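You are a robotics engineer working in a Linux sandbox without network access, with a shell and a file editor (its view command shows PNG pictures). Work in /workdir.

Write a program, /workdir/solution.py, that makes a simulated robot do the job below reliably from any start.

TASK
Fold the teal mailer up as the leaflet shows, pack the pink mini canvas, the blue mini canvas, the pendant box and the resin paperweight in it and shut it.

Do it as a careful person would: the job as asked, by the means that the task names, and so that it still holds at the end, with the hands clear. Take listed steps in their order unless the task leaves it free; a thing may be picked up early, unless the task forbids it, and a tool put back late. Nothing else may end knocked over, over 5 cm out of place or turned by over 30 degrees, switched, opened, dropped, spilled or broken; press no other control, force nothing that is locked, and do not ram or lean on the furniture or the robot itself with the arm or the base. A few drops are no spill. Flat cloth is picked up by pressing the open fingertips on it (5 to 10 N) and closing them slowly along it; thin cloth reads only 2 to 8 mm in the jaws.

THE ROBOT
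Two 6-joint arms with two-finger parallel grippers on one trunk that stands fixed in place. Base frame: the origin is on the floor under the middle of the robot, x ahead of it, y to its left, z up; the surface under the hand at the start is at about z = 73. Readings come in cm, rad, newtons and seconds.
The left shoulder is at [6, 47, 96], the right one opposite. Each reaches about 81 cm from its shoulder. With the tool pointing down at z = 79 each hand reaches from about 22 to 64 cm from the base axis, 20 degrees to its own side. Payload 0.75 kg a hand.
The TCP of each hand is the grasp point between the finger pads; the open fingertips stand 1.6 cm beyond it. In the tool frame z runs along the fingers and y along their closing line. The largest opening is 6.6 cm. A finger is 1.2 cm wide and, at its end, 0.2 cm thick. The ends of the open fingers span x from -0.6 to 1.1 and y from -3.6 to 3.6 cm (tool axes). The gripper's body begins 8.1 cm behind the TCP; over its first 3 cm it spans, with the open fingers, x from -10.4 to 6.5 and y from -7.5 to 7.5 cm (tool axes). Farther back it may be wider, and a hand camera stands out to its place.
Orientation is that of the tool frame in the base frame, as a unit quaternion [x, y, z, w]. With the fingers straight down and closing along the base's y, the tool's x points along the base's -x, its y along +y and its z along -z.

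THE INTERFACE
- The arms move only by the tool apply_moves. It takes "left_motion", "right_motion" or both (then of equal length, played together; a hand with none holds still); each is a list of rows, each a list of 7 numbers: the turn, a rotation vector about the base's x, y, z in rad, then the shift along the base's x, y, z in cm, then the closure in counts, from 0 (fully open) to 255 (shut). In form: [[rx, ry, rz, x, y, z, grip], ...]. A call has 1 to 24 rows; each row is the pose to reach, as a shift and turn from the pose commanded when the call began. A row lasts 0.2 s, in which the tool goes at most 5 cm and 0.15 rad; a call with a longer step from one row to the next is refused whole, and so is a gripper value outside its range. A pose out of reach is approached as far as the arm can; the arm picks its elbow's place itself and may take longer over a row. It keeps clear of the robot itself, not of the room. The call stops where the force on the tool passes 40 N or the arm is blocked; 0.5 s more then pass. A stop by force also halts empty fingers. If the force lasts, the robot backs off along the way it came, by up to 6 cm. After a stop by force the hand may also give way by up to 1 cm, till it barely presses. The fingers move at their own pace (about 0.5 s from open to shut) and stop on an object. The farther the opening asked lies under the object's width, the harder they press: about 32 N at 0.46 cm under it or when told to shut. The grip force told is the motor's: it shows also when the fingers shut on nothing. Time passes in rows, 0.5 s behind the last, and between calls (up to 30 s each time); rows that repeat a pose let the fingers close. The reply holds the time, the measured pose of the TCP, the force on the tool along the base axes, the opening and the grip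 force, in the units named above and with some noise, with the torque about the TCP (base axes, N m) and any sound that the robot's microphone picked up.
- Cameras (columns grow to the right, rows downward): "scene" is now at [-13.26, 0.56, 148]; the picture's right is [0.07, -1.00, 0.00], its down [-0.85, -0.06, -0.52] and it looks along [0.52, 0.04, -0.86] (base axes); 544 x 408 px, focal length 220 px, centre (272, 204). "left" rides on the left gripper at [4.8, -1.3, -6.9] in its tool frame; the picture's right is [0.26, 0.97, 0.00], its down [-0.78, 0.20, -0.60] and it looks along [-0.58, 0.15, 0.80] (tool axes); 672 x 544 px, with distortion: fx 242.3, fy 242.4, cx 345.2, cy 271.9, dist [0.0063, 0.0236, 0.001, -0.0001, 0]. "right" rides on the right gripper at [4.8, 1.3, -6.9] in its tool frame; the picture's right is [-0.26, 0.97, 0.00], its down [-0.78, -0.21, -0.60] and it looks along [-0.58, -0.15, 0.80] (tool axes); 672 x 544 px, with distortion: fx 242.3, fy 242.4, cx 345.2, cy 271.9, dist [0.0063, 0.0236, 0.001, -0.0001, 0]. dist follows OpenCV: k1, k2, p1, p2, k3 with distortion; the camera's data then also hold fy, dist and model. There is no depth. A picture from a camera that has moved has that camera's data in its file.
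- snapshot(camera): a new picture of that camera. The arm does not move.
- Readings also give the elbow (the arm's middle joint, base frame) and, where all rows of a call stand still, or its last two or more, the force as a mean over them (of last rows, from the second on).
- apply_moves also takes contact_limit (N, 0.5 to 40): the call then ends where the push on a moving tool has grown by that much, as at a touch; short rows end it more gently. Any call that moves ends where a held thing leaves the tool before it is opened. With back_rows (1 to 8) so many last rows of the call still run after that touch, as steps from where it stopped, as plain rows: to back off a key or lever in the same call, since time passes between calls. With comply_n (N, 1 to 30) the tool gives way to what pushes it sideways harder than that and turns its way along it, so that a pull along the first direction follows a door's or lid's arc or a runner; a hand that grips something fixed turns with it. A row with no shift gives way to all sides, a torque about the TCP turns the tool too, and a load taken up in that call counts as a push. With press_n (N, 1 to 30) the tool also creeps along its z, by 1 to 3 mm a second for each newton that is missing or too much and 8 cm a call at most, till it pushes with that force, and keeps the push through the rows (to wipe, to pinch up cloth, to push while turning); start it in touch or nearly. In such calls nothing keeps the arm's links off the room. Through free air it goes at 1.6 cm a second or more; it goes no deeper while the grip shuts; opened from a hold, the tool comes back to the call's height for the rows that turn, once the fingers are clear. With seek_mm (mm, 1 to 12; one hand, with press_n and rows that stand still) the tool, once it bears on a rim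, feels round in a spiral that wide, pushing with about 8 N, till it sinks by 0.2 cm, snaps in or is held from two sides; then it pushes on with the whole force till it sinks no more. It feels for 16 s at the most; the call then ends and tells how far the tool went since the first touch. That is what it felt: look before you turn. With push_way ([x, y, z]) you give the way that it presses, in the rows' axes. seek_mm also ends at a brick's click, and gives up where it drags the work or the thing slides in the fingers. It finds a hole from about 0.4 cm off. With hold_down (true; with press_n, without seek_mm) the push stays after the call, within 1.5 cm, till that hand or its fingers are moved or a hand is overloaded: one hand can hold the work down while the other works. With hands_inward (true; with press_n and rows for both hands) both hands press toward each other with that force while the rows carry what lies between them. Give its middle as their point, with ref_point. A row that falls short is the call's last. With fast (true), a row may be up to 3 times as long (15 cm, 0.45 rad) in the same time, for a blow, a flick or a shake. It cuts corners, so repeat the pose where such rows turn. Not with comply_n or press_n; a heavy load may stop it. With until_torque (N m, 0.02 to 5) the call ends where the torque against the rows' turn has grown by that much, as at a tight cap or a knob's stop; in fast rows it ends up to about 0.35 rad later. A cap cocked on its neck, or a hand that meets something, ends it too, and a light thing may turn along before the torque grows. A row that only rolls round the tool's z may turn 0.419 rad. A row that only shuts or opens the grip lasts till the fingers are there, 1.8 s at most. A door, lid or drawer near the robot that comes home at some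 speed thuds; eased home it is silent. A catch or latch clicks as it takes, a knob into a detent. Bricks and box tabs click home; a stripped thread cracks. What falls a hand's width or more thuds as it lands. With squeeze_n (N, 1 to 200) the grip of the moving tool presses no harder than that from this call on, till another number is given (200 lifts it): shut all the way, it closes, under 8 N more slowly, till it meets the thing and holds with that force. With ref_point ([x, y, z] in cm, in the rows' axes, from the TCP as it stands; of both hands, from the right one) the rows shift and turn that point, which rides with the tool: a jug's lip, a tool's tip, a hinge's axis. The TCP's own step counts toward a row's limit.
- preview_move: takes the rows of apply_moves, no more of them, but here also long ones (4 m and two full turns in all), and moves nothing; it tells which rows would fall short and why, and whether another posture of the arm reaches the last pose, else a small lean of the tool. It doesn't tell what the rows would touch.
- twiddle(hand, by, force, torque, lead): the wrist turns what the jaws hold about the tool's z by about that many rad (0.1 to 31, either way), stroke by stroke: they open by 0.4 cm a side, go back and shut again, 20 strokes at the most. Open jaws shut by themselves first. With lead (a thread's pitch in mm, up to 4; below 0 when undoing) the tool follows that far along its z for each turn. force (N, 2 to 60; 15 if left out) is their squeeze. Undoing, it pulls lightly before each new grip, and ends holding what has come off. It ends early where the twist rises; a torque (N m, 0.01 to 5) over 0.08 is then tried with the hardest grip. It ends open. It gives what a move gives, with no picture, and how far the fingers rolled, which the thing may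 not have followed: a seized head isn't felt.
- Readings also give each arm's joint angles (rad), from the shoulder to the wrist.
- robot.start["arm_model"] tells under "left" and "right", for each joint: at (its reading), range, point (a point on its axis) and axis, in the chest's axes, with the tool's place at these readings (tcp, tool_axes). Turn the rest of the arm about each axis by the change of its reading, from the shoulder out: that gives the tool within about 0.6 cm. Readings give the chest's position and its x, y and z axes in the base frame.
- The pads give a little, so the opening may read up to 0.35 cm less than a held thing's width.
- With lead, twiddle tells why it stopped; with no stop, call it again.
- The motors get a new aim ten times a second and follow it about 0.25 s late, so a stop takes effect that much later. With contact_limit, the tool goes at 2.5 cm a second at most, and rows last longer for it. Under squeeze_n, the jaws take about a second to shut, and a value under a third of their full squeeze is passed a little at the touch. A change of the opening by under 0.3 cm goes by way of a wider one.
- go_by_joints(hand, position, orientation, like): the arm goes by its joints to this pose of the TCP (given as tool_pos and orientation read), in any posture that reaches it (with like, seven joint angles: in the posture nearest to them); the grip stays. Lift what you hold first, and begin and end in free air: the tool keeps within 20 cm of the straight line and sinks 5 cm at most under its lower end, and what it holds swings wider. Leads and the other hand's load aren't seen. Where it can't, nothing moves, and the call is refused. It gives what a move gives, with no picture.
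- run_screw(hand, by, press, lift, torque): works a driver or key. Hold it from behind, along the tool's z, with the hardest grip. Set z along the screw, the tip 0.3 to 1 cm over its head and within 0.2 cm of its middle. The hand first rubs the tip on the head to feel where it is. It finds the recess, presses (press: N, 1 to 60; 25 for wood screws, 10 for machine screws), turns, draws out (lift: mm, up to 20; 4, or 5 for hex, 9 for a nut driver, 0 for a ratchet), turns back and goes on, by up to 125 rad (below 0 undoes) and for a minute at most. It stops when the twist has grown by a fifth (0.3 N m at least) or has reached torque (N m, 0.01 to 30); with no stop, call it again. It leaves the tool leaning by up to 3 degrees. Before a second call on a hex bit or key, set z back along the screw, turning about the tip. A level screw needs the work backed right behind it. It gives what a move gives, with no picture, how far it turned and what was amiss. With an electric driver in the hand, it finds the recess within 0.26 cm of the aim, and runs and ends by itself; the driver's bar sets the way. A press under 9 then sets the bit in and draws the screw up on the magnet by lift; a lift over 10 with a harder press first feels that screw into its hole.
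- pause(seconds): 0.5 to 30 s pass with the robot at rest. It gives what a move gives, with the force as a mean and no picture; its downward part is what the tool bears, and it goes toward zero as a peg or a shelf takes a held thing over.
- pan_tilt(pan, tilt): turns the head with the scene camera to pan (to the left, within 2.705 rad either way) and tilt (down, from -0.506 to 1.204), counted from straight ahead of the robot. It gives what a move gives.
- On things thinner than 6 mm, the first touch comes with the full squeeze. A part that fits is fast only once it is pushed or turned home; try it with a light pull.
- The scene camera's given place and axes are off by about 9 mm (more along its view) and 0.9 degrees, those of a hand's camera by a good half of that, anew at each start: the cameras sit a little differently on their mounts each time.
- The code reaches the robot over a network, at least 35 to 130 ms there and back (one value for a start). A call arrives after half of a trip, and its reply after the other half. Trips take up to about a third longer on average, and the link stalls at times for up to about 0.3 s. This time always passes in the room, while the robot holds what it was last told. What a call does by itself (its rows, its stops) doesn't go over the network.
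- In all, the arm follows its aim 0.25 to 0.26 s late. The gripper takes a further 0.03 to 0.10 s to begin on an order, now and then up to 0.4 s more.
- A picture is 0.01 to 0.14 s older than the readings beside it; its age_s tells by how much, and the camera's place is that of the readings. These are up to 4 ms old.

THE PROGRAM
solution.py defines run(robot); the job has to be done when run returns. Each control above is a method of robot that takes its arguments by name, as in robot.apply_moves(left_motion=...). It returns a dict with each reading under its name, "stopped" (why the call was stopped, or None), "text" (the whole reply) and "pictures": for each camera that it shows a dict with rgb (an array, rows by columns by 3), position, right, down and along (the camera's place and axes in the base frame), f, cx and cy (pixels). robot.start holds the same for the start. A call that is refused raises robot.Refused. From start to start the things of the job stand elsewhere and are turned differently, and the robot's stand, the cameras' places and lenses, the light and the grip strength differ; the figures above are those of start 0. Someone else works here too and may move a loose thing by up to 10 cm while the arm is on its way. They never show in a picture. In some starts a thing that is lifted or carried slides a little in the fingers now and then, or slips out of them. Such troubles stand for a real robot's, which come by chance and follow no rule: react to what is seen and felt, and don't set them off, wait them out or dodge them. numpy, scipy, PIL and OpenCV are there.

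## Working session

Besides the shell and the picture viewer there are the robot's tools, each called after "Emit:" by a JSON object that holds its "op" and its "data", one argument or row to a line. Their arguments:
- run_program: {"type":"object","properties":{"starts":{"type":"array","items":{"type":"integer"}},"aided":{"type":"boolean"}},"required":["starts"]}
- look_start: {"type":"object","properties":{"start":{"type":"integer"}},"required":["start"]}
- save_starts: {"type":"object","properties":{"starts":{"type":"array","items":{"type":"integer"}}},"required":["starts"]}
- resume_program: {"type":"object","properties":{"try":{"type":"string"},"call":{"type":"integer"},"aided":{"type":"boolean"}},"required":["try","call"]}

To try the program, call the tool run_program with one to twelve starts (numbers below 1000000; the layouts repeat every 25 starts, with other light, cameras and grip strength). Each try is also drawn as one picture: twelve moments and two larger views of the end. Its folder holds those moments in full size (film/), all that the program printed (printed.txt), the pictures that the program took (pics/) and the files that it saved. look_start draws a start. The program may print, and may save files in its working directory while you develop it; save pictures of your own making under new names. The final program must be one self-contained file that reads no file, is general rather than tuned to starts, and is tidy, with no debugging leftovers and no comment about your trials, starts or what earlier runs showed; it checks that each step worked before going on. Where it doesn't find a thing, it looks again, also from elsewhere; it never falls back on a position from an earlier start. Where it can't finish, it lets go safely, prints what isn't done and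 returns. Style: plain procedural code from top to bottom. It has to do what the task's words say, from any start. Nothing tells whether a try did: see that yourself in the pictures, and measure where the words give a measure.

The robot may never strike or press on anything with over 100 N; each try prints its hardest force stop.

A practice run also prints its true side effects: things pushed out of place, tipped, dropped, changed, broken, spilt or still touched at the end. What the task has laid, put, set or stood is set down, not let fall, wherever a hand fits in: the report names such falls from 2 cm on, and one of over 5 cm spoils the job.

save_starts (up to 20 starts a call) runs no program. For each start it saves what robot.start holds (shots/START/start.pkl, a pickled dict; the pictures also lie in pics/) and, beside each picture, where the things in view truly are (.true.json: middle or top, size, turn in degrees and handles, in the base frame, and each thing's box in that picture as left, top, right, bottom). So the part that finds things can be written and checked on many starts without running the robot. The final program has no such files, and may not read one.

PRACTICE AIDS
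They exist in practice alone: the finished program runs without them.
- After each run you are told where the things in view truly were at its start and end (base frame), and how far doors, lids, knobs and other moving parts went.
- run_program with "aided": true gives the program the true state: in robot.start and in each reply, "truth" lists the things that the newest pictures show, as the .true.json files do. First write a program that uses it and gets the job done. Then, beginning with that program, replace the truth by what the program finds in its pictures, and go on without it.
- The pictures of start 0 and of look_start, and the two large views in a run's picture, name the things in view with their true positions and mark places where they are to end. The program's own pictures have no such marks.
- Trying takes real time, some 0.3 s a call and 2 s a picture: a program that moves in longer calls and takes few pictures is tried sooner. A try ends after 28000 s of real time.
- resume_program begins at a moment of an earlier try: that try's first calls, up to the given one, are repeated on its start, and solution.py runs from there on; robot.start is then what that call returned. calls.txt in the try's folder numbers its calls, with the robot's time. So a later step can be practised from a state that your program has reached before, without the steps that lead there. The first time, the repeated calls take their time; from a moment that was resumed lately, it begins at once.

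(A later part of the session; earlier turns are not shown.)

View /tmp/z.png

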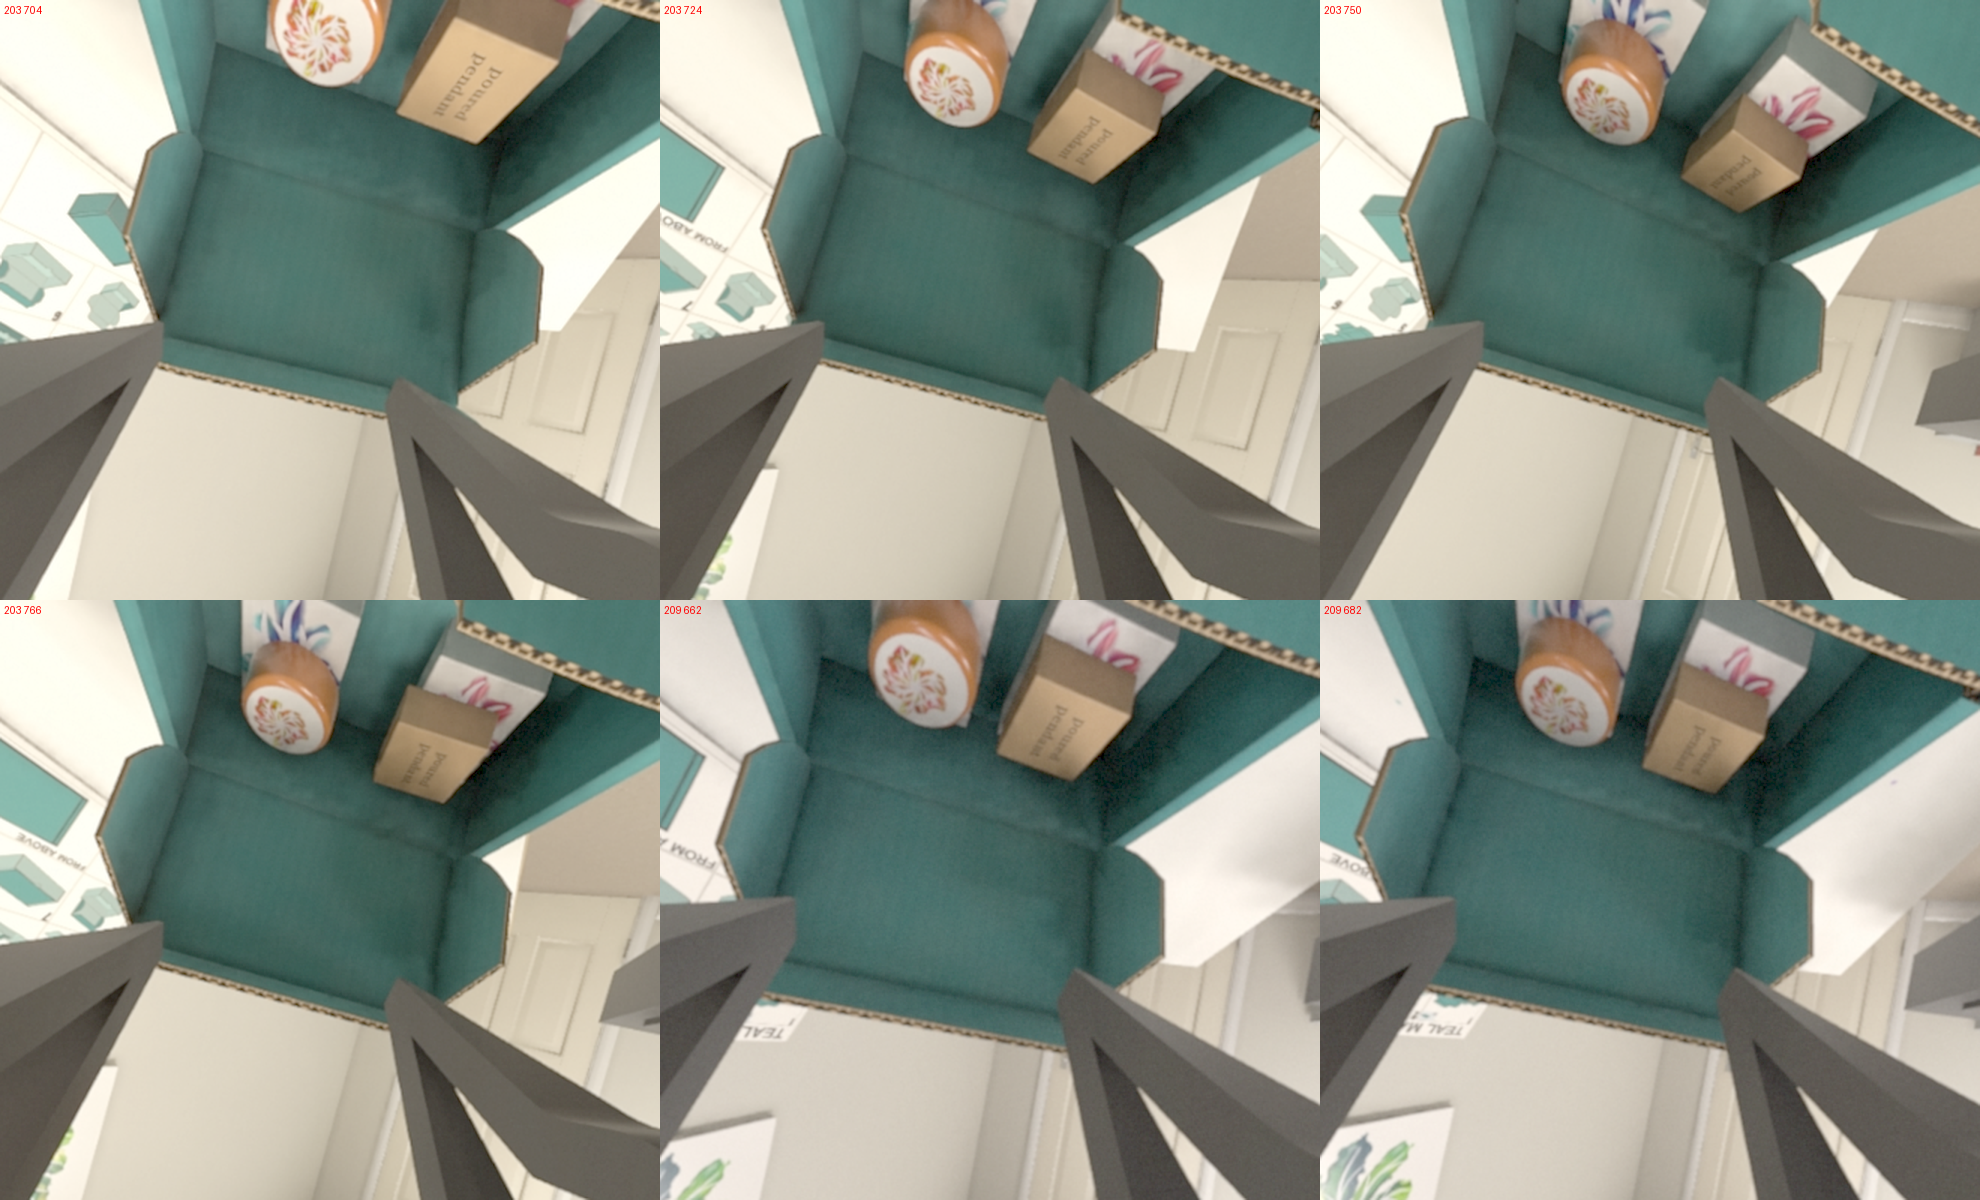

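```bash
cd /workdir; cat dev/seg.sh; ls runs | grep 091
```

```text
#!/bin/bash
# seg.sh RUN CHECKPOINT [width] [grep -v]: the log from a checkpoint to the end of that step
awk -v c="CHECKPOINT $2 " 'index($0,c)==1{p=1} p{print} p&&/^## true/{exit}' /workdir/runs/$1/log.txt | grep -v -E "${4:-^$}" | sed -E 's/, 73\.[0-9]\]/]/; s/\. / /g; s/\.\]/]/g; s/  +/ /g; s/\[ /[/g; s/(bear|fear|inner|outer|top|wing)([LR])=/\1\2/g; s/(back|front|lid|tuck)=/\1/g' | cut -c1-${3:-200}
091_start51
091_start53
091_start55
091_start57
091_start58
091_start59
091_start60
091_start62
091_start63
091_start64
091_start70
091_start74
```

```bash
cd /workdir; awk '/shut_lid/{f=1} f' runs/091_start74/log.txt | cut -c1-230 | head -70; sed -n 60,160p solution.py
```

```text
CHECKPOINT shut_lid0 711 t 1349.5
> 711 station 43 34 -26 4
< 711 station -> True t1350 wall2189 M[44.13 35.27] -34 
> 711 come_to
  712 t1354 travel<come_to l [ 0.   6.2 24.1] e0.5 F[-18.  -1.  -4.] w6.59 | [45.2, 33.7, 73.1] y-35 t0 back=90 front=85 innerR=86 outerL=90 topL=81 topR=93 tuck=44 wingL=84 wingR=84
713 look85 l ok 152/176 err [0.32 0.46] 0.0 lid=3(1) tuck=46(44) tw[-2.4  4.6 -2.1] sh[-0.1  0.1 -0.3] 0.2s
   square hand 0.0 head 0.3 err [0.35 0.45]
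< 714 come_to -> True t1354 wall2194 M[45.55 34.15] -35 
  715 t1355 shut_lid<close_mailer l [-0.1  5.2 21. ] e0.2 F[4. 1. 6.] w3.49 | [45.2, 33.7, 73.1] y-35 t0 back=90 front=85 innerR=86 outerL=90 topL=81 tuck=44 wingL=84 wingR=84
716 look86 l ok 99/118 err [ 1.06 -0.05] 0.3 lid=3(1) tuck=43(44) tw[-1.3  2.2 -0.6] sh[-0.   0.  -0.5] 0.2s
  717 t1356 settle<shut_lid l [-0.1  5.1 19.9] e0.1 F[-18.   1.  -2.] w3.49 | [45.2, 33.7, 73.1] y-35 t0 back=90 front=85 innerR=86 outerL=90 topL=81 tuck=44 wingL=84 wingR=84
  719 t1368 follows<shut_lid l [ 0.1 -2.   8.5] e1.4 F[ 1.  2. 12.] w3.67 | [44.6, 30.9, 73.1] y-39 t0 back=91 front=85 innerR=85 lid=38 outerL=90 topL=95 tuck=134 wingL=86 wingR=86
  720 t1373 follows<shut_lid l [ 0.2 -4.6  7.1] e2.5 F[-6.  4. 38.] w6.62 | [42.1, 28.4, 73.4] y-39 t2 back=91 front=85 innerR=86 lid=22 outerL=90 topL=94 tuck=88 wingL=84 wingR=84
> 721 lid_is_shut -1
  722 t1390 lift_off<lid_is_shut l [ 0.2 -5.1  7.3] e1.4 F[-4.  4. -0.] w6.59 | [41.9, 28.1, 73.1] y-39 t0 back=91 front=85 innerR=86 lid=20 outerL=90 topL=94 tuck=90 wingL=84 wingR=84
  723 t1391 lift_off<lid_is_shut l [-0.1 -5.3 14. ] e1.4 F[-1.  0. -9.] w6.59 | [41.4, 27.8, 73.1] y-39 t0 back=91 front=85 innerR=86 lid=12 outerL=90 topL=94 tuck=62 wingL=84 wingR=84
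  725 t1397 travel<lid_is_shut l [  0.1 -13.9  16.1] e0.5 F[ 1. -3.  5.] w6.59 | [41.1, 26.8, 73.1] y-41 t0 back=91 front=85 innerR=86 lid=12 outerL=90 topL=94 tuck=62 wingL=84 wingR=84
726 look87 l FAIL 40/111 err [5.16 6.85] 6.3 lid=38(12) tw[ 2.6  1.6 -5. ] sh[-0. -0. -0.] 2.6s
727 look88 l FAIL 35/101 err [5.16 6.85] 6.3 lid=38(12) tuck=39(62) tw[ 2.   1.5 -4.6] sh[-0. -0. -0.] 3.0s
  728 t1408 travel<see_mailer l [-4.4 -3.2 25.4] e0.5 F[ 9. -3. -0.] w6.59 | [41.5, 28.9, 73.1] y-46 t0 back=91 fearL=90 innerL=86 lid=12 outerL=90 topL=94 topR=94 tuck=62 wingL=84 wingR=84
729 look89 l ok 115/130 err [-0.04 -0.05] 0.8 lid=15(12) tuck=58(62) tw[-0.1 -2.9 -0.5] sh[ 0.   0.  -0.3] 2.9s
< 729 lid_is_shut -> False t1408 wall2284 M[41.46 28.85] -45 
## 729 shut_lid -> False t1408 wall2284 M[41.46 28.85] -45 back=90 bearL=90 bearR=90 fearL=90 fearR=90 front=87 innerL=98 innerR=98 lid=15 outerL=90 outerR=90 topL=82 topR=82 tuck=58 wingL=85 wingR=84
## true back=91 bearL=90 bearR=90 fearL=90 fearR=90 front=85 innerL=86 innerR=86 lid=12 outerL=90 outerR=90 topL=94 topR=94 tuck=62 wingL=84 wingR=84
CHECKPOINT shut_lid1 729 t 1407.9
> 729 station 43 34 -26 4
> 729 carry
> 729 take_flap_front -1
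> 729 come_to 81
  730 t1414 travel<come_to l [-2.8 -6.5  8.9] e0.5 F[ 2. -2.  6.] w4.50 | [41.5, 29.0, 73.1] y-47 t0 fearR=90 front=85 innerL=86 lid=11 outerL=90 topL=94 topR=94 tuck=71 wingL=84 wingR=84
731 look90 l ok 65/129 err [-0.36  0.44] 2.5 front=87(85) tw[0.5 1.4 0.8] sh[ 0.  -0.  -0.1] 1.6s
   square hand 2.5 head -0.1 err [-0.24  0.23]
< 732 come_to -> True t1414 wall2296 M[41.26 29.23] -46 
  733 t1418 take_flap<carry l [-2.2 -5.8  3.2] e0.3 F[ 4. -2. 11.] w4.54 | [42.8, 30.7, 73.1] y-49 t0 fearL=90 fearR=90 front=85 innerL=86 innerR=86 lid=23 outerL=90 topL=94 tuck=130 wingL=84
  734 t1418 settle<pinch l [-2.5 -6.   3. ] e0.1 F[0. 0. 7.] w4.54 | [42.6, 30.7, 73.1] y-49 t0 fearL=90 fearR=90 front=85 innerL=86 innerR=86 lid=22 outerL=90 topL=94 tuck=131 wingL=84
  735 t1420 pinch<take_flap l [-2.5 -6.   3. ] e0.1 F[-6.  5.  4.] w0.22 | [41.0, 29.4, 73.2] y-48 t0 back=91 fearL=90 fearR=90 front=85 innerL=86 innerR=86 lid=14 outerL=90 topL=94 topR=94
< 735 take_flap_front -> True t1420 wall2304 M[41.26 29.23] -46 
  736 t1421 slide<carry l [-2.5 -2.1  2.9] e0.3 F[-11.   5.   6.] w0.22 | [42.5, 33.8, 73.2] y-28 t0 back=91 fearL=90 fearR=90 front=86 innerL=86 innerR=86 outerL=90 outerR=90 topL=94 topR=94
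  737 t1422 bend<leave_flap l [-2.4 -6.   3. ] e0.1 F[13. -6. -4.] w0.22 | [42.5, 33.8, 73.2] y-28 t0 back=91 fearL=90 fearR=90 front=86 innerL=86 innerR=86 outerL=90 outerR=90 topL=94 topR=94
  738 t1423 unpinch<leave_flap l [-2.4 -6.1  2.9] e0.1 F[11. -6. -6.] w4.46 | [43.2, 35.4, 73.1] y-32 t0 back=91 fearL=90 fearR=90 front=86 innerL=86 innerR=86 outerL=90 outerR=90 topL=94 topR=94
  739 t1424 leave_flap<leave_front l [-2.7 -6.4  8.9] e0.4 F[ -1.   2. -11.] w4.46 | [41.7, 34.0, 73.5] y-30 t2 fearL=90 fearR=90 front=86 innerL=86 lid=6 outerL=90 topL=94 topR=94 tuck=47 wingL=84
740 look91 l ok 79/119 err [0.11 0.38] 1.7  tw[-0.6 -0.9 -0.1] sh[ 0. -0. -0.] 1.7s
< 740 carry -> None t1424 wall2315 M[42.11 34.48] -27 
< 740 station -> True t1424 wall2315 M[42.11 34.48] -27 
> 740 come_to
  741 t1428 travel<come_to l [ 0.4  2.8 23.2] e0.5 F[-16.   1.  -5.] w6.59 | [42.3, 34.4, 73.1] y-27 t0 back=91 front=86 innerR=86 lid=13 outerR=90 topL=94 topR=94 tuck=66 wingL=84 wingR=84
742 look92 l ok 124/133 err [-0.03 -0.38] -0.4 lid=14(13) tuck=62(66) tw[ 0.1  1.7 -0.3] sh[-0.   0.  -0.4] 0.2s
   square hand -0.4 head -0.4 err [-0.03 -0.38]
< 743 come_to -> True t1428 wall2323 M[42.27 34.02] -27 
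  744 t1430 shut_lid<close_mailer l [ 0.2  2.5 19.6] e0.2 F[ 4. -1.  6.] w4.28 | [42.3, 34.4, 73.1] y-27 t0 back=91 front=86 innerR=86 lid=13 outerL=90 topL=94 tuck=66 wingL=84 wingR=84
745 look93 l ok 96/104 err [-0.02 -0.44] -0.0 lid=13(13) tuck=62(66) tw[ 0.8  1.  -0. ] sh[-0.   0.  -0.4] 0.2s
  746 t1431 settle<shut_lid l [-0.1  2.4 18.7] e0.2 F[ 4. -0.  6.] w4.28 | [42.3, 34.4, 73.1] y-27 t0 back=91 front=86 innerR=86 lid=13 outerL=90 topL=94 tuck=66 wingL=84 wingR=84
  747 t1432 settle<shut_lid l [-0.1  2.4 18.4] e0.2 F[-11.   2.  -0.] w4.28 | [42.3, 34.4, 73.1] y-27 t0 back=91 front=86 innerR=86 lid=13 outerL=90 topL=94 tuck=66 wingL=84 wingR=84
  749 t1442 follows<shut_lid l [-0.3 -2.6  7.7] e0.6 F[-12.   9.   6.] w3.78 | [42.7, 32.8, 73.1] y-31 t0 back=91 front=86 innerR=86 lid=60 outerL=90 topL=95 tuck=125 wingL=88 wingR=88
  STOP 750 stopped in row 4 (left hand): the held thing left the tool; the commanded pose is now the measured one
  750 t1443 follows<shut_lid l [-0.  -2.8  8.3] e7.3 F[-5.  4.  4.] w3.46 | [42.8, 32.7, 73.1] y-31 t0 back=91 front=86 innerR=86 lid=58 outerL=90 topL=95 tuck=125 wingL=88 wingR=88
  751 t1447 follows<shut_lid l [-0.2 -5.   4.8] e0.3 F[-4.  3. 21.] w6.59 | [42.4, 33.4, 73.1] y-31 t0 back=91 front=86 innerR=86 lid=91 outerL=90 topL=94 tuck=88 wingL=89 wingR=89
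> 752 lid_is_shut -1
  753 t1464 lift_off<lid_is_shut l [-0.4 -5.3  5.3] e0.9 F[ -3.   1. -10.] w6.55 | [42.4, 33.3, 73.1] y-31 t0 back=91 front=86 innerR=86 lid=90 outerL=90 topL=94 tuck=89 wingL=89 wingR=89
  754 t1465 lift_off<lid_is_shut l [-0.2 -5.3 13.3] e0.2 F[-1.  2. -9.] w6.55 | [42.4, 33.3, 73.1] y-31 t0 back=91 front=86 innerR=86 lid=90 outerL=90 topL=94 tuck=89 wingL=89 wingR=89
  756 t1471 travel<lid_is_shut l [  0.1 -13.9  16. ] e0.5 F[ 1. -3.  5.] w6.55 | [42.4, 33.3, 73.1] y-31 t0 back=91 front=86 innerR=86 lid=90 outerL=90 topL=94 tuck=89 wingL=89 wingR=89
757 look94 l ok 141/168 err [-2.04  2.27] 6.0 lid=90(90) tw[ 4.7 -5.6 -5.3] sh[ 0.  -0.   0.3] 2.6s
< 757 lid_is_shut -> True t1471 wall2390 M[40.36 35.57] -25 
## 757 shut_lid -> True t1471 wall2390 M[40.36 35.57] -25 back=90 bearL=90 bearR=90 fearL=90 fearR=90 front=87 innerL=98 innerR=98 lid=90 outerL=90 outerR=90 topL=82 topR=82 tuck=90 wingL=85 wingR=84
## true back=91 bearL=90 bearR=90 fearL=90 fearR=90 front=86 innerL=86 innerR=86 lid=90 outerL=90 outerR=90 topL=94 topR=94 tuck=89 wingL=89 wingR=89
### END 0 left [] t 1471.1
  759 t1481 travel<park l [-19.7  19.8  29.9] e0.7 F[13.  7.  4.] w6.55 | [42.4, 33.3, 73.1] y-31 t0 back=91 fearL=90 innerL=85 lid=90 outerL=90 topL=94 tuck=89 wingL=89
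### FINAL [42.4, 33.3, 73.1] y-31 t0 back=91 fearL=90 innerL=85 lid=90 outerL=90 topL=94 tuck=89 wingL=89
    return np.degrees(np.arctan2(T[1, 0], T[0, 0]))


# ---------------------------------------------------------------- the mailer's shape
# Mailer frame: origin under the middle of the floor panel, x along the long side, y toward the lid.
CARD = 0.28
TABLE = 73.0


def mirrored(half):
    return half + [(-x, y) for x, y in reversed(half)]


def make_panels():
    """name -> (parent, point on the crease, axis of the fold, outline in the flat blank)"""
    panels = {
        'floor': (None, None, None, mirrored([(9.82, -5.9), (9.82, 5.9)])),
        'front': ('floor', (0, -5.9), (-1, 0), mirrored([(0.4, -10.62), (0.9, -11.05), (1.08, -11.62), (9.5, -11.62), (9.5, -5.9)])),
        'back': ('floor', (0, 5.9), (1, 0), mirrored([(9.5, 5.9), (9.5, 11.7)])),
        'lid': ('back', (0, 11.7), (1, 0), mirrored([(8.67, 11.7), (8.67, 23.15)])),
        'tuck': ('lid', (0, 23.15), (1, 0), mirrored([(8.2, 23.15), (8.2, 26.1), (7.95, 27.05), (7.25, 27.85), (6.1, 28.25)])),
    }
    ear = [(9.5, 6.15), (14.5, 6.15), (14.88, 6.53), (14.88, 9.8), (12.45, 11.18), (9.5, 11.4)]
    for s, side in ((-1, 'L'), (1, 'R')):
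        for name, parent, x0, outline in (
                ('fear', 'front', 9.5, [(x, -y) for x, y in ear]),
                ('bear', 'back', 9.5, ear),
                ('outer', 'floor', 9.82, [(9.82, -5.9), (15.64, -5.9), (15.64, 5.9), (9.82, 5.9)]),
                ('top', 'outer' + side, 15.64, [(15.64, -5.58), (16.32, -5.58), (16.32, 5.58), (15.64, 5.58)]),
                ('inner', 'top' + side, 16.32, [(16.32, -5.55), (21.75, -5.35), (21.75, 5.35), (16.32, 5.55)]),
                ('wing', 'lid', 8.67, [(8.67, 11.85), (9.8, 12.12), (11.0, 12.9), (12.2, 14.35), (13.55, 16.8), (13.55, 20.7), (8.67, 22.42)])):
            panels[name + side] = (parent, (s * x0, 0), (0, -s), [(s * x, y) for x, y in outline])
    return panels


PANELS = make_panels()
NAMES = list(PANELS)
SLOTS = [[(sx * x, sy * y) for x, y in ((8.89, 1.86), (9.35, 1.86), (9.35, 4.29), (8.89, 4.29))] for sx in (-1, 1) for sy in (-1, 1)]


def make_chart():
    """A raster of the flat blank (20 cells a cm) that holds each panel's number, and points along all panel edges."""
    chart = np.full((900, 960), -1, np.int8)
    rim = []
    for k, name in enumerate(NAMES):
        for hole, outline in enumerate([PANELS[name][3]] + (SLOTS if name == 'floor' else [])):
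            poly = np.array(outline, float)
            cv2.fillPoly(chart, [np.round((poly + (24, 14)) * 320).astype(np.int32)], -1 if hole else k, shift=4)
            ahead = np.roll(poly, -1, 0)
            turn = np.sign(np.sum(poly[:, 0] * ahead[:, 1] - poly[:, 1] * ahead[:, 0])) * (-1 if hole else 1)
            for a, b in zip(poly, ahead):
                length = np.linalg.norm(b - a)
                along = (b - a) / length
                count = int(length / 0.4)
                rim += [(k, *(a + (b - a) * (i + 0.5) / count), *along, turn) for i in range(count)]
    return chart, np.array(rim)


CHART, RIM = make_chart()


def fold(angles):
    """Each panel's turn and shift in the mailer frame, for crease angles in degrees."""
    turns, shifts = {'floor': np.eye(3)}, {'floor': np.array([0, 0, CARD / 2])}
    for name in NAMES[1:]:
        parent, point, axis, _ = PANELS[name]
        turn = cv2.Rodrigues(np.array([*axis, 0.0]) * np.radians(angles.get(name, 0.0)))[0]
        point = np.array([*point, 0.0])
        turns[name] = turns[parent] @ turn
        shifts[name] = shifts[parent] + turns[parent] @ (point - turn @ point)
    return np.array([turns[n] for n in NAMES]), np.array([shifts[n] for n in NAMES])


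def on_panel(angles, name, x, y, up=0.0):
    """Where the blank's point (x, y) lies in the mailer frame."""
    turns, shifts = fold(angles)
    k = NAMES.index(name)
    return turns[k] @ [x, y, up] + shifts[k]


def surface(angles):
    """Points all over the mailer, in its own frame."""
    turns, shifts = fold(angles)
    row, col = np.mgrid[8:900:32, 12:960:32].reshape(2, -1)
    k = CHART[row, col]
    flat = np.c_[col / 20 - 24, row / 20 - 14, 0 * row][k >= 0]
    return np.einsum('ijk,ik->ij', turns[k[k >= 0]], flat) + shifts[k[k >= 0]]


def cast(shape, eye, rays):
    """The panel that each ray meets first (-1 for none)."""
    first, nearest = np.full(len(rays), -1), np.full(len(rays), np.inf)
    for k, (turn, shift) in enumerate(zip(*shape)):
        o, d = (eye - shift) @ turn, rays @ turn
        t = (np.sign(o[2]) * CARD / 2 - o[2]) / np.where(np.abs(d[:, 2]) < 1e-9, 1e-9, d[:, 2])
        col = np.clip((o[0] + t * d[:, 0] + 24) * 20 + 0.5, 0, 959).astype(int)
        row = np.clip((o[1] + t * d[:, 1] + 14) * 20 + 0.5, 0, 899).astype(int)
        hit = (CHART[row, col] == k) & (t > 0) & (t < nearest)
        first[hit], nearest[hit] = k, t[hit]
    return first
```

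```bash
cd /workdir; for r in runs/091_*; do echo "== $r"; awk '/CHECKPOINT shut_lid0/{f=1} f' $r/log.txt | grep -E "settle<shut_lid|follows<shut_lid|STOP|shut_lid<close" | sed -E 's/(fear|bear|outer)[LR]=[0-9]+ ?//g; s/  +/ /g' | cut -c1-210 | head -6; done
```

```text
== runs/091_start51
 717 t1433 shut_lid<close_mailer l [-0. 8.3 21. ] e0.2 F[17. 1. -1.] w3.41 | [42.9, 33.4, 73.1] y-27 t0 back=84 innerR=95 topL=80 topR=85 tuck=56 wingL=85 wingR=87
 719 t1434 settle<shut_lid l [-0. 7.2 19.8] e0.1 F[17. 1. -1.] w3.41 | [42.9, 33.4, 73.1] y-27 t0 back=84 innerR=95 topL=80 topR=85 tuck=56 wingL=85 wingR=87
 722 t1446 follows<shut_lid l [-0.1 -2.7 8. ] e0.9 F[-6. 7. 11.] w3.38 | [41.5, 34.0, 73.1] y-27 t0 back=91 front=89 innerR=95 lid=77 topL=80 topR=84 tuck=120 wingL=89 wingR=89
 STOP 723 stopped in row 1 (left hand): the held thing left the tool; the commanded pose is now the measured one
 723 t1447 follows<shut_lid l [-0.1 -2.7 8. ] e8.4 F[ 2. -1. 1.] w3.38 | [41.5, 34.0, 73.1] y-27 t0 back=91 front=89 innerR=95 lid=77 topL=80 topR=84 tuck=120 wingL=89 wingR=89
 724 t1452 follows<shut_lid l [ 0.2 -5. 5.8] e1.1 F[-16. 11. 22.] w6.60 | [41.9, 33.5, 73.1] y-26 t0 back=91 front=88 innerR=95 lid=91 topL=80 topR=84 tuck=88 wingL=89 wingR=89
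== runs/091_start53
== runs/091_start55
 597 t1210 shut_lid<close_mailer l [ 0. 7.1 20.7] e0.2 F[19. 2. 0.] w3.90 | [44.2, 35.8, 73.1] y-28 t0 back=86 innerR=92 topL=81 topR=88 tuck=53 wingL=85 wingR=86
 599 t1211 settle<shut_lid l [ 0. 6.2 19.5] e0.1 F[17. 1. -0.] w3.90 | [44.2, 35.8, 73.1] y-28 t0 back=86 innerR=92 topL=81 topR=88 tuck=53 wingL=85 wingR=86
 601 t1222 follows<shut_lid l [-0.3 -2.7 7.7] e0.5 F[-8. 6. 5.] w3.48 | [44.3, 36.8, 73.1] y-29 t0 back=91 front=90 innerR=92 lid=67 topL=81 topR=88 tuck=134 wingL=88 wingR=88
 602 t1226 follows<shut_lid l [-0.1 -5.3 5.5] e0.8 F[ 3. -3. 12.] w6.59 | [44.0, 35.9, 73.1] y-29 t0 back=91 front=89 innerR=92 lid=91 topL=81 topR=88 tuck=89 wingL=89 wingR=89
== runs/091_start57
 626 t1230 shut_lid<close_mailer l [-0.1 8.1 20.9] e0.2 F[19. 3. 1.] w3.58 | [43.3, 33.6, 73.1] y-28 t0 back=84 innerR=93 topL=80 topR=86 tuck=50 wingL=86 wingR=86
 628 t1231 settle<shut_lid l [-0. 7.4 19.7] e0.1 F[19. 2. -0.] w3.58 | [43.3, 33.6, 73.1] y-28 t0 back=84 innerR=93 topL=80 topR=86 tuck=50 wingL=86 wingR=86
 631 t1245 follows<shut_lid l [-0.2 -2.6 7.6] e0.6 F[-7. 8. 6.] w3.31 | [42.5, 33.0, 73.1] y-30 t0 back=91 front=87 innerR=93 lid=69 topL=80 topR=86 tuck=134 wingL=88 wingR=88
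 632 t1250 follows<shut_lid l [-0.1 -5.1 5.2] e0.5 F[ 4. -3. 11.] w6.61 | [42.7, 32.5, 73.1] y-29 t0 back=91 front=87 innerR=93 lid=91 topL=80 topR=86 tuck=88 wingL=89 wingR=89
== runs/091_start58
 690 t1328 shut_lid<close_mailer l [ 0.1 7.7 21.1] e0.2 F[10. 1. 2.] w3.40 | [44.3, 33.8, 73.1] y-30 t0 back=87 innerL=99 innerR=92 topL=81 topR=88 tuck=47 wingL=86 wingR=85
 692 t1330 settle<shut_lid l [-0.2 7.1 19.8] e0.2 F[2. 0. 5.] w3.40 | [44.3, 33.8, 73.1] y-30 t0 back=87 innerL=99 innerR=92 topL=81 topR=88 tuck=47 wingL=86 wingR=85
 693 t1330 settle<shut_lid l [-0.1 7.3 19.8] e0.2 F[-15. -1. -2.] w3.40 | [44.3, 33.8, 73.1] y-30 t0 back=87 innerL=99 innerR=92 topL=81 topR=88 tuck=47 wingL=86 wingR=85
 STOP 695 stopped in row 8 (left hand): the held thing left the tool; the commanded pose is now the measured one
 695 t1338 follows<shut_lid l [ 0.1 1.1 13.5] e12.4 F[-3. -0. 0.] w3.52 | [44.1, 33.0, 73.1] y-31 t0 back=91 front=86 innerR=92 lid=20 topL=80 topR=87 tuck=120 wingL=86 wingR=85
 STOP 696 stopped in row 2 (left hand): the held thing left the tool; the commanded pose is now the measured one
== runs/091_start59
 612 t1213 shut_lid<close_mailer l [ 0.1 7.9 21.1] e0.3 F[20. 3. 1.] w3.50 | [44.9, 35.3, 73.1] y-29 t0 back=86 innerR=90 topL=81 topR=90 tuck=48 wingL=86 wingR=85
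 614 t1214 settle<shut_lid l [-0.2 7.2 19.6] e0.3 F[5. 1. 4.] w3.50 | [44.9, 35.3, 73.1] y-29 t0 back=86 innerR=90 topL=81 topR=90 tuck=48 wingL=86 wingR=85
 615 t1214 settle<shut_lid l [-0.2 7.1 19.9] e0.2 F[-18. -1. -3.] w3.50 | [44.9, 35.3, 73.1] y-29 t0 back=86 innerR=90 topL=81 topR=90 tuck=48 wingL=86 wingR=85
 STOP 616 stopped in row 23 (left hand): the held thing left the tool; the commanded pose is now the measured one
 616 t1220 follows<shut_lid l [ 0.1 4.5 15.9] e19.0 F[-13. -0. 0.] w3.46 | [44.9, 35.3, 73.1] y-29 t0 back=86 front=87 innerR=90 lid=8 topL=81 topR=90 tuck=102 wingL=86 wingR=85
 618 t1227 follows<shut_lid l [-0.2 -2.5 7. ] e0.5 F[-10. 8. 6.] w3.46 | [45.3, 35.1, 73.1] y-30 t0 back=91 front=87 innerR=90 lid=68 topL=81 topR=90 tuck=127 wingL=88 wingR=88
== runs/091_start60
 612 t1242 shut_lid<close_mailer l [-0. 7.4 20.9] e0.2 F[2. 1. 5.] w3.50 | [44.8, 34.7, 73.1] y-32 t0 back=86 innerR=93 topL=82 topR=86 tuck=47 wingL=86 wingR=85
 614 t1243 settle<shut_lid l [-0.1 7.1 19.7] e0.2 F[4. 0. 5.] w3.50 | [44.8, 34.7, 73.1] y-32 t0 back=86 front=88 innerR=93 topL=82 topR=86 tuck=47 wingL=86 wingR=85
 615 t1244 settle<shut_lid l [ 0.2 7.1 19.8] e0.2 F[ 0. 1. -8.] w3.50 | [44.8, 34.7, 73.1] y-32 t0 back=86 front=88 innerR=93 topL=82 topR=86 tuck=47 wingL=86 wingR=85
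 617 t1255 follows<shut_lid l [-0.4 -2.7 7.8] e0.7 F[-9. 6. 6.] w3.38 | [45.2, 34.4, 73.1] y-34 t0 back=91 front=88 innerR=93 lid=63 topL=82 topR=86 tuck=118 wingL=88 wingR=88
 618 t1260 follows<shut_lid l [-0.3 -5.4 5.3] e0.7 F[ 1. -1. 8.] w6.60 | [45.2, 34.5, 73.1] y-35 t0 back=91 front=88 innerR=93 lid=86 topL=82 topR=86 tuck=93 wingL=89 wingR=89
== runs/091_start62
 610 t1252 shut_lid<close_mailer l [ 0.1 7.6 21.2] e0.3 F[18. 2. 1.] w3.48 | [45.5, 35.5, 73.1] y-31 t0 back=87 innerR=92 topL=81 topR=87 tuck=47 wingL=86 wingR=85
 612 t1254 settle<shut_lid l [-0.1 7. 19.8] e0.2 F[3. 0. 4.] w3.48 | [45.5, 35.5, 73.1] y-31 t0 back=87 front=88 innerR=92 topL=81 topR=87 tuck=47 wingL=86 wingR=85
 613 t1254 settle<shut_lid l [ 0. 7. 19.8] e0.2 F[-15. -0. -2.] w3.48 | [45.5, 35.5, 73.1] y-31 t0 back=87 front=88 innerR=92 topL=81 topR=87 tuck=47 wingL=86 wingR=85
 STOP 614 stopped in row 24 (left hand): the held thing left the tool; the commanded pose is now the measured one
 614 t1260 follows<shut_lid l [ 0.1 4.4 15.5] e18.4 F[-13. 0. 3.] w3.28 | [45.2, 35.0, 73.1] y-32 t0 back=87 front=88 innerR=92 lid=7 topL=81 topR=87 tuck=112 wingL=86 wingR=85
 616 t1267 follows<shut_lid l [-0.2 -2.4 7. ] e0.6 F[-6. 7. 6.] w3.34 | [45.1, 34.5, 73.1] y-32 t0 back=91 front=88 innerR=92 lid=67 topL=81 topR=87 tuck=140 wingL=88 wingR=88
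== runs/091_start63
 645 t1274 shut_lid<close_mailer l [-0. 7.8 21.1] e0.1 F[3. 0. 5.] w3.29 | [44.7, 33.8, 73.1] y-33 t0 back=87 innerR=92 topL=80 topR=87 tuck=45 wingL=86 wingR=84
 647 t1275 settle<shut_lid l [-0. 7.1 19.8] e0.1 F[3. 1. 5.] w3.29 | [44.7, 33.8, 73.1] y-33 t0 back=87 front=86 innerR=92 topL=80 topR=87 tuck=45 wingL=86 wingR=84
 649 t1287 follows<shut_lid l [-0.2 -2.5 7.7] e0.6 F[-6. 7. 5.] w3.44 | [45.1, 33.3, 73.2] y-36 t0 back=91 front=86 innerR=92 lid=66 topL=80 topR=87 tuck=114 wingL=88 wingR=88
 650 t1292 follows<shut_lid l [-0.2 -5.2 5.2] e0.6 F[ 3. -1. 7.] w6.55 | [45.0, 33.3, 73.1] y-36 t0 back=91 front=86 innerR=92 lid=88 topL=80 topR=87 tuck=91 wingL=89 wingR=89
== runs/091_start64
 566 t1148 shut_lid<close_mailer l [ 0.1 7.9 20.5] e0.1 F[18. 2. -0.] w3.89 | [43.7, 34.6, 73.1] y-28 t0 back=84 innerL=99 innerR=95 topL=80 topR=84 tuck=55 wingL=85 wingR=87
 568 t1148 settle<shut_lid l [-0.1 6.9 19.5] e0.2 F[17. 1. -1.] w3.89 | [43.7, 34.6, 73.1] y-28 t0 back=84 innerL=99 innerR=95 topL=80 topR=84 tuck=55 wingL=85 wingR=87
 570 t1161 follows<shut_lid l [-0. -2.6 7.9] e0.7 F[-7. 8. 7.] w3.15 | [42.8, 33.9, 73.1] y-28 t0 back=91 front=89 innerL=99 innerR=95 lid=68 topL=80 topR=84 tuck=148 wingL=88 wingR=88
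 571 t1165 follows<shut_lid l [ 0.1 -5.1 5.9] e1.1 F[-8. 3. 22.] w6.59 | [43.0, 33.2, 73.1] y-28 t0 back=91 front=89 innerL=99 innerR=95 lid=91 topL=80 topR=84 tuck=89 wingL=89 wingR=89
== runs/091_start70
 716 t1400 shut_lid<close_mailer l [-0.1 8. 20.9] e0.3 F[19. 2. 0.] w3.58 | [43.6, 34.9, 73.1] y-29 t0 back=85 innerR=86 topL=80 topR=94 tuck=52 wingL=86 wingR=85
 718 t1401 settle<shut_lid l [ 0.1 7.3 19.9] e0.3 F[ 4. -0. 5.] w3.58 | [43.6, 34.9, 73.1] y-29 t0 back=85 innerR=86 topL=80 topR=94 tuck=52 wingL=86 wingR=85
 719 t1402 settle<shut_lid l [-0.2 7.7 19.8] e0.3 F[-17. -2. -2.] w3.58 | [43.6, 34.9, 73.1] y-29 t0 back=85 innerR=86 topL=80 topR=94 tuck=52 wingL=86 wingR=85
 STOP 722 stopped in row 2 (left hand): the held thing left the tool; the commanded pose is now the measured one
 722 t1415 follows<shut_lid l [-0.2 -2.6 7.8] e0.8 F[ 5. -8. -4.] w3.39 | [43.5, 36.5, 73.1] y-29 t0 back=91 front=90 innerR=86 lid=73 topL=81 topR=94 tuck=102 wingL=88 wingR=88
 723 t1415 follows<shut_lid l [-0.1 -2.6 7.7] e0.4 F[-8. 8. 5.] w3.42 | [43.5, 36.5, 73.1] y-29 t0 back=91 front=90 innerR=86 lid=74 topL=81 topR=94 tuck=102 wingL=88 wingR=88
== runs/091_start74
 715 t1355 shut_lid<close_mailer l [-0.1 5.2 21. ] e0.2 F[4. 1. 6.] w3.49 | [45.2, 33.7, 73.1] y-35 t0 back=90 front=85 innerR=86 topL=81 tuck=44 wingL=84 wingR=84
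 717 t1356 settle<shut_lid l [-0.1 5.1 19.9] e0.1 F[-18. 1. -2.] w3.49 | [45.2, 33.7, 73.1] y-35 t0 back=90 front=85 innerR=86 topL=81 tuck=44 wingL=84 wingR=84
 719 t1368 follows<shut_lid l [ 0.1 -2. 8.5] e1.4 F[ 1. 2. 12.] w3.67 | [44.6, 30.9, 73.1] y-39 t0 back=91 front=85 innerR=85 lid=38 topL=95 tuck=134 wingL=86 wingR=86
 720 t1373 follows<shut_lid l [ 0.2 -4.6 7.1] e2.5 F[-6. 4. 38.] w6.62 | [42.1, 28.4, 73.4] y-39 t2 back=91 front=85 innerR=86 lid=22 topL=94 tuck=88 wingL=84 wingR=84
 744 t1430 shut_lid<close_mailer l [ 0.2 2.5 19.6] e0.2 F[ 4. -1. 6.] w4.28 | [42.3, 34.4, 73.1] y-27 t0 back=91 front=86 innerR=86 lid=13 topL=94 tuck=66 wingL=84 wingR=84
 746 t1431 settle<shut_lid l [-0.1 2.4 18.7] e0.2 F[ 4. -0. 6.] w4.28 | [42.3, 34.4, 73.1] y-27 t0 back=91 front=86 innerR=86 lid=13 topL=94 tuck=66 wingL=84 wingR=84
```

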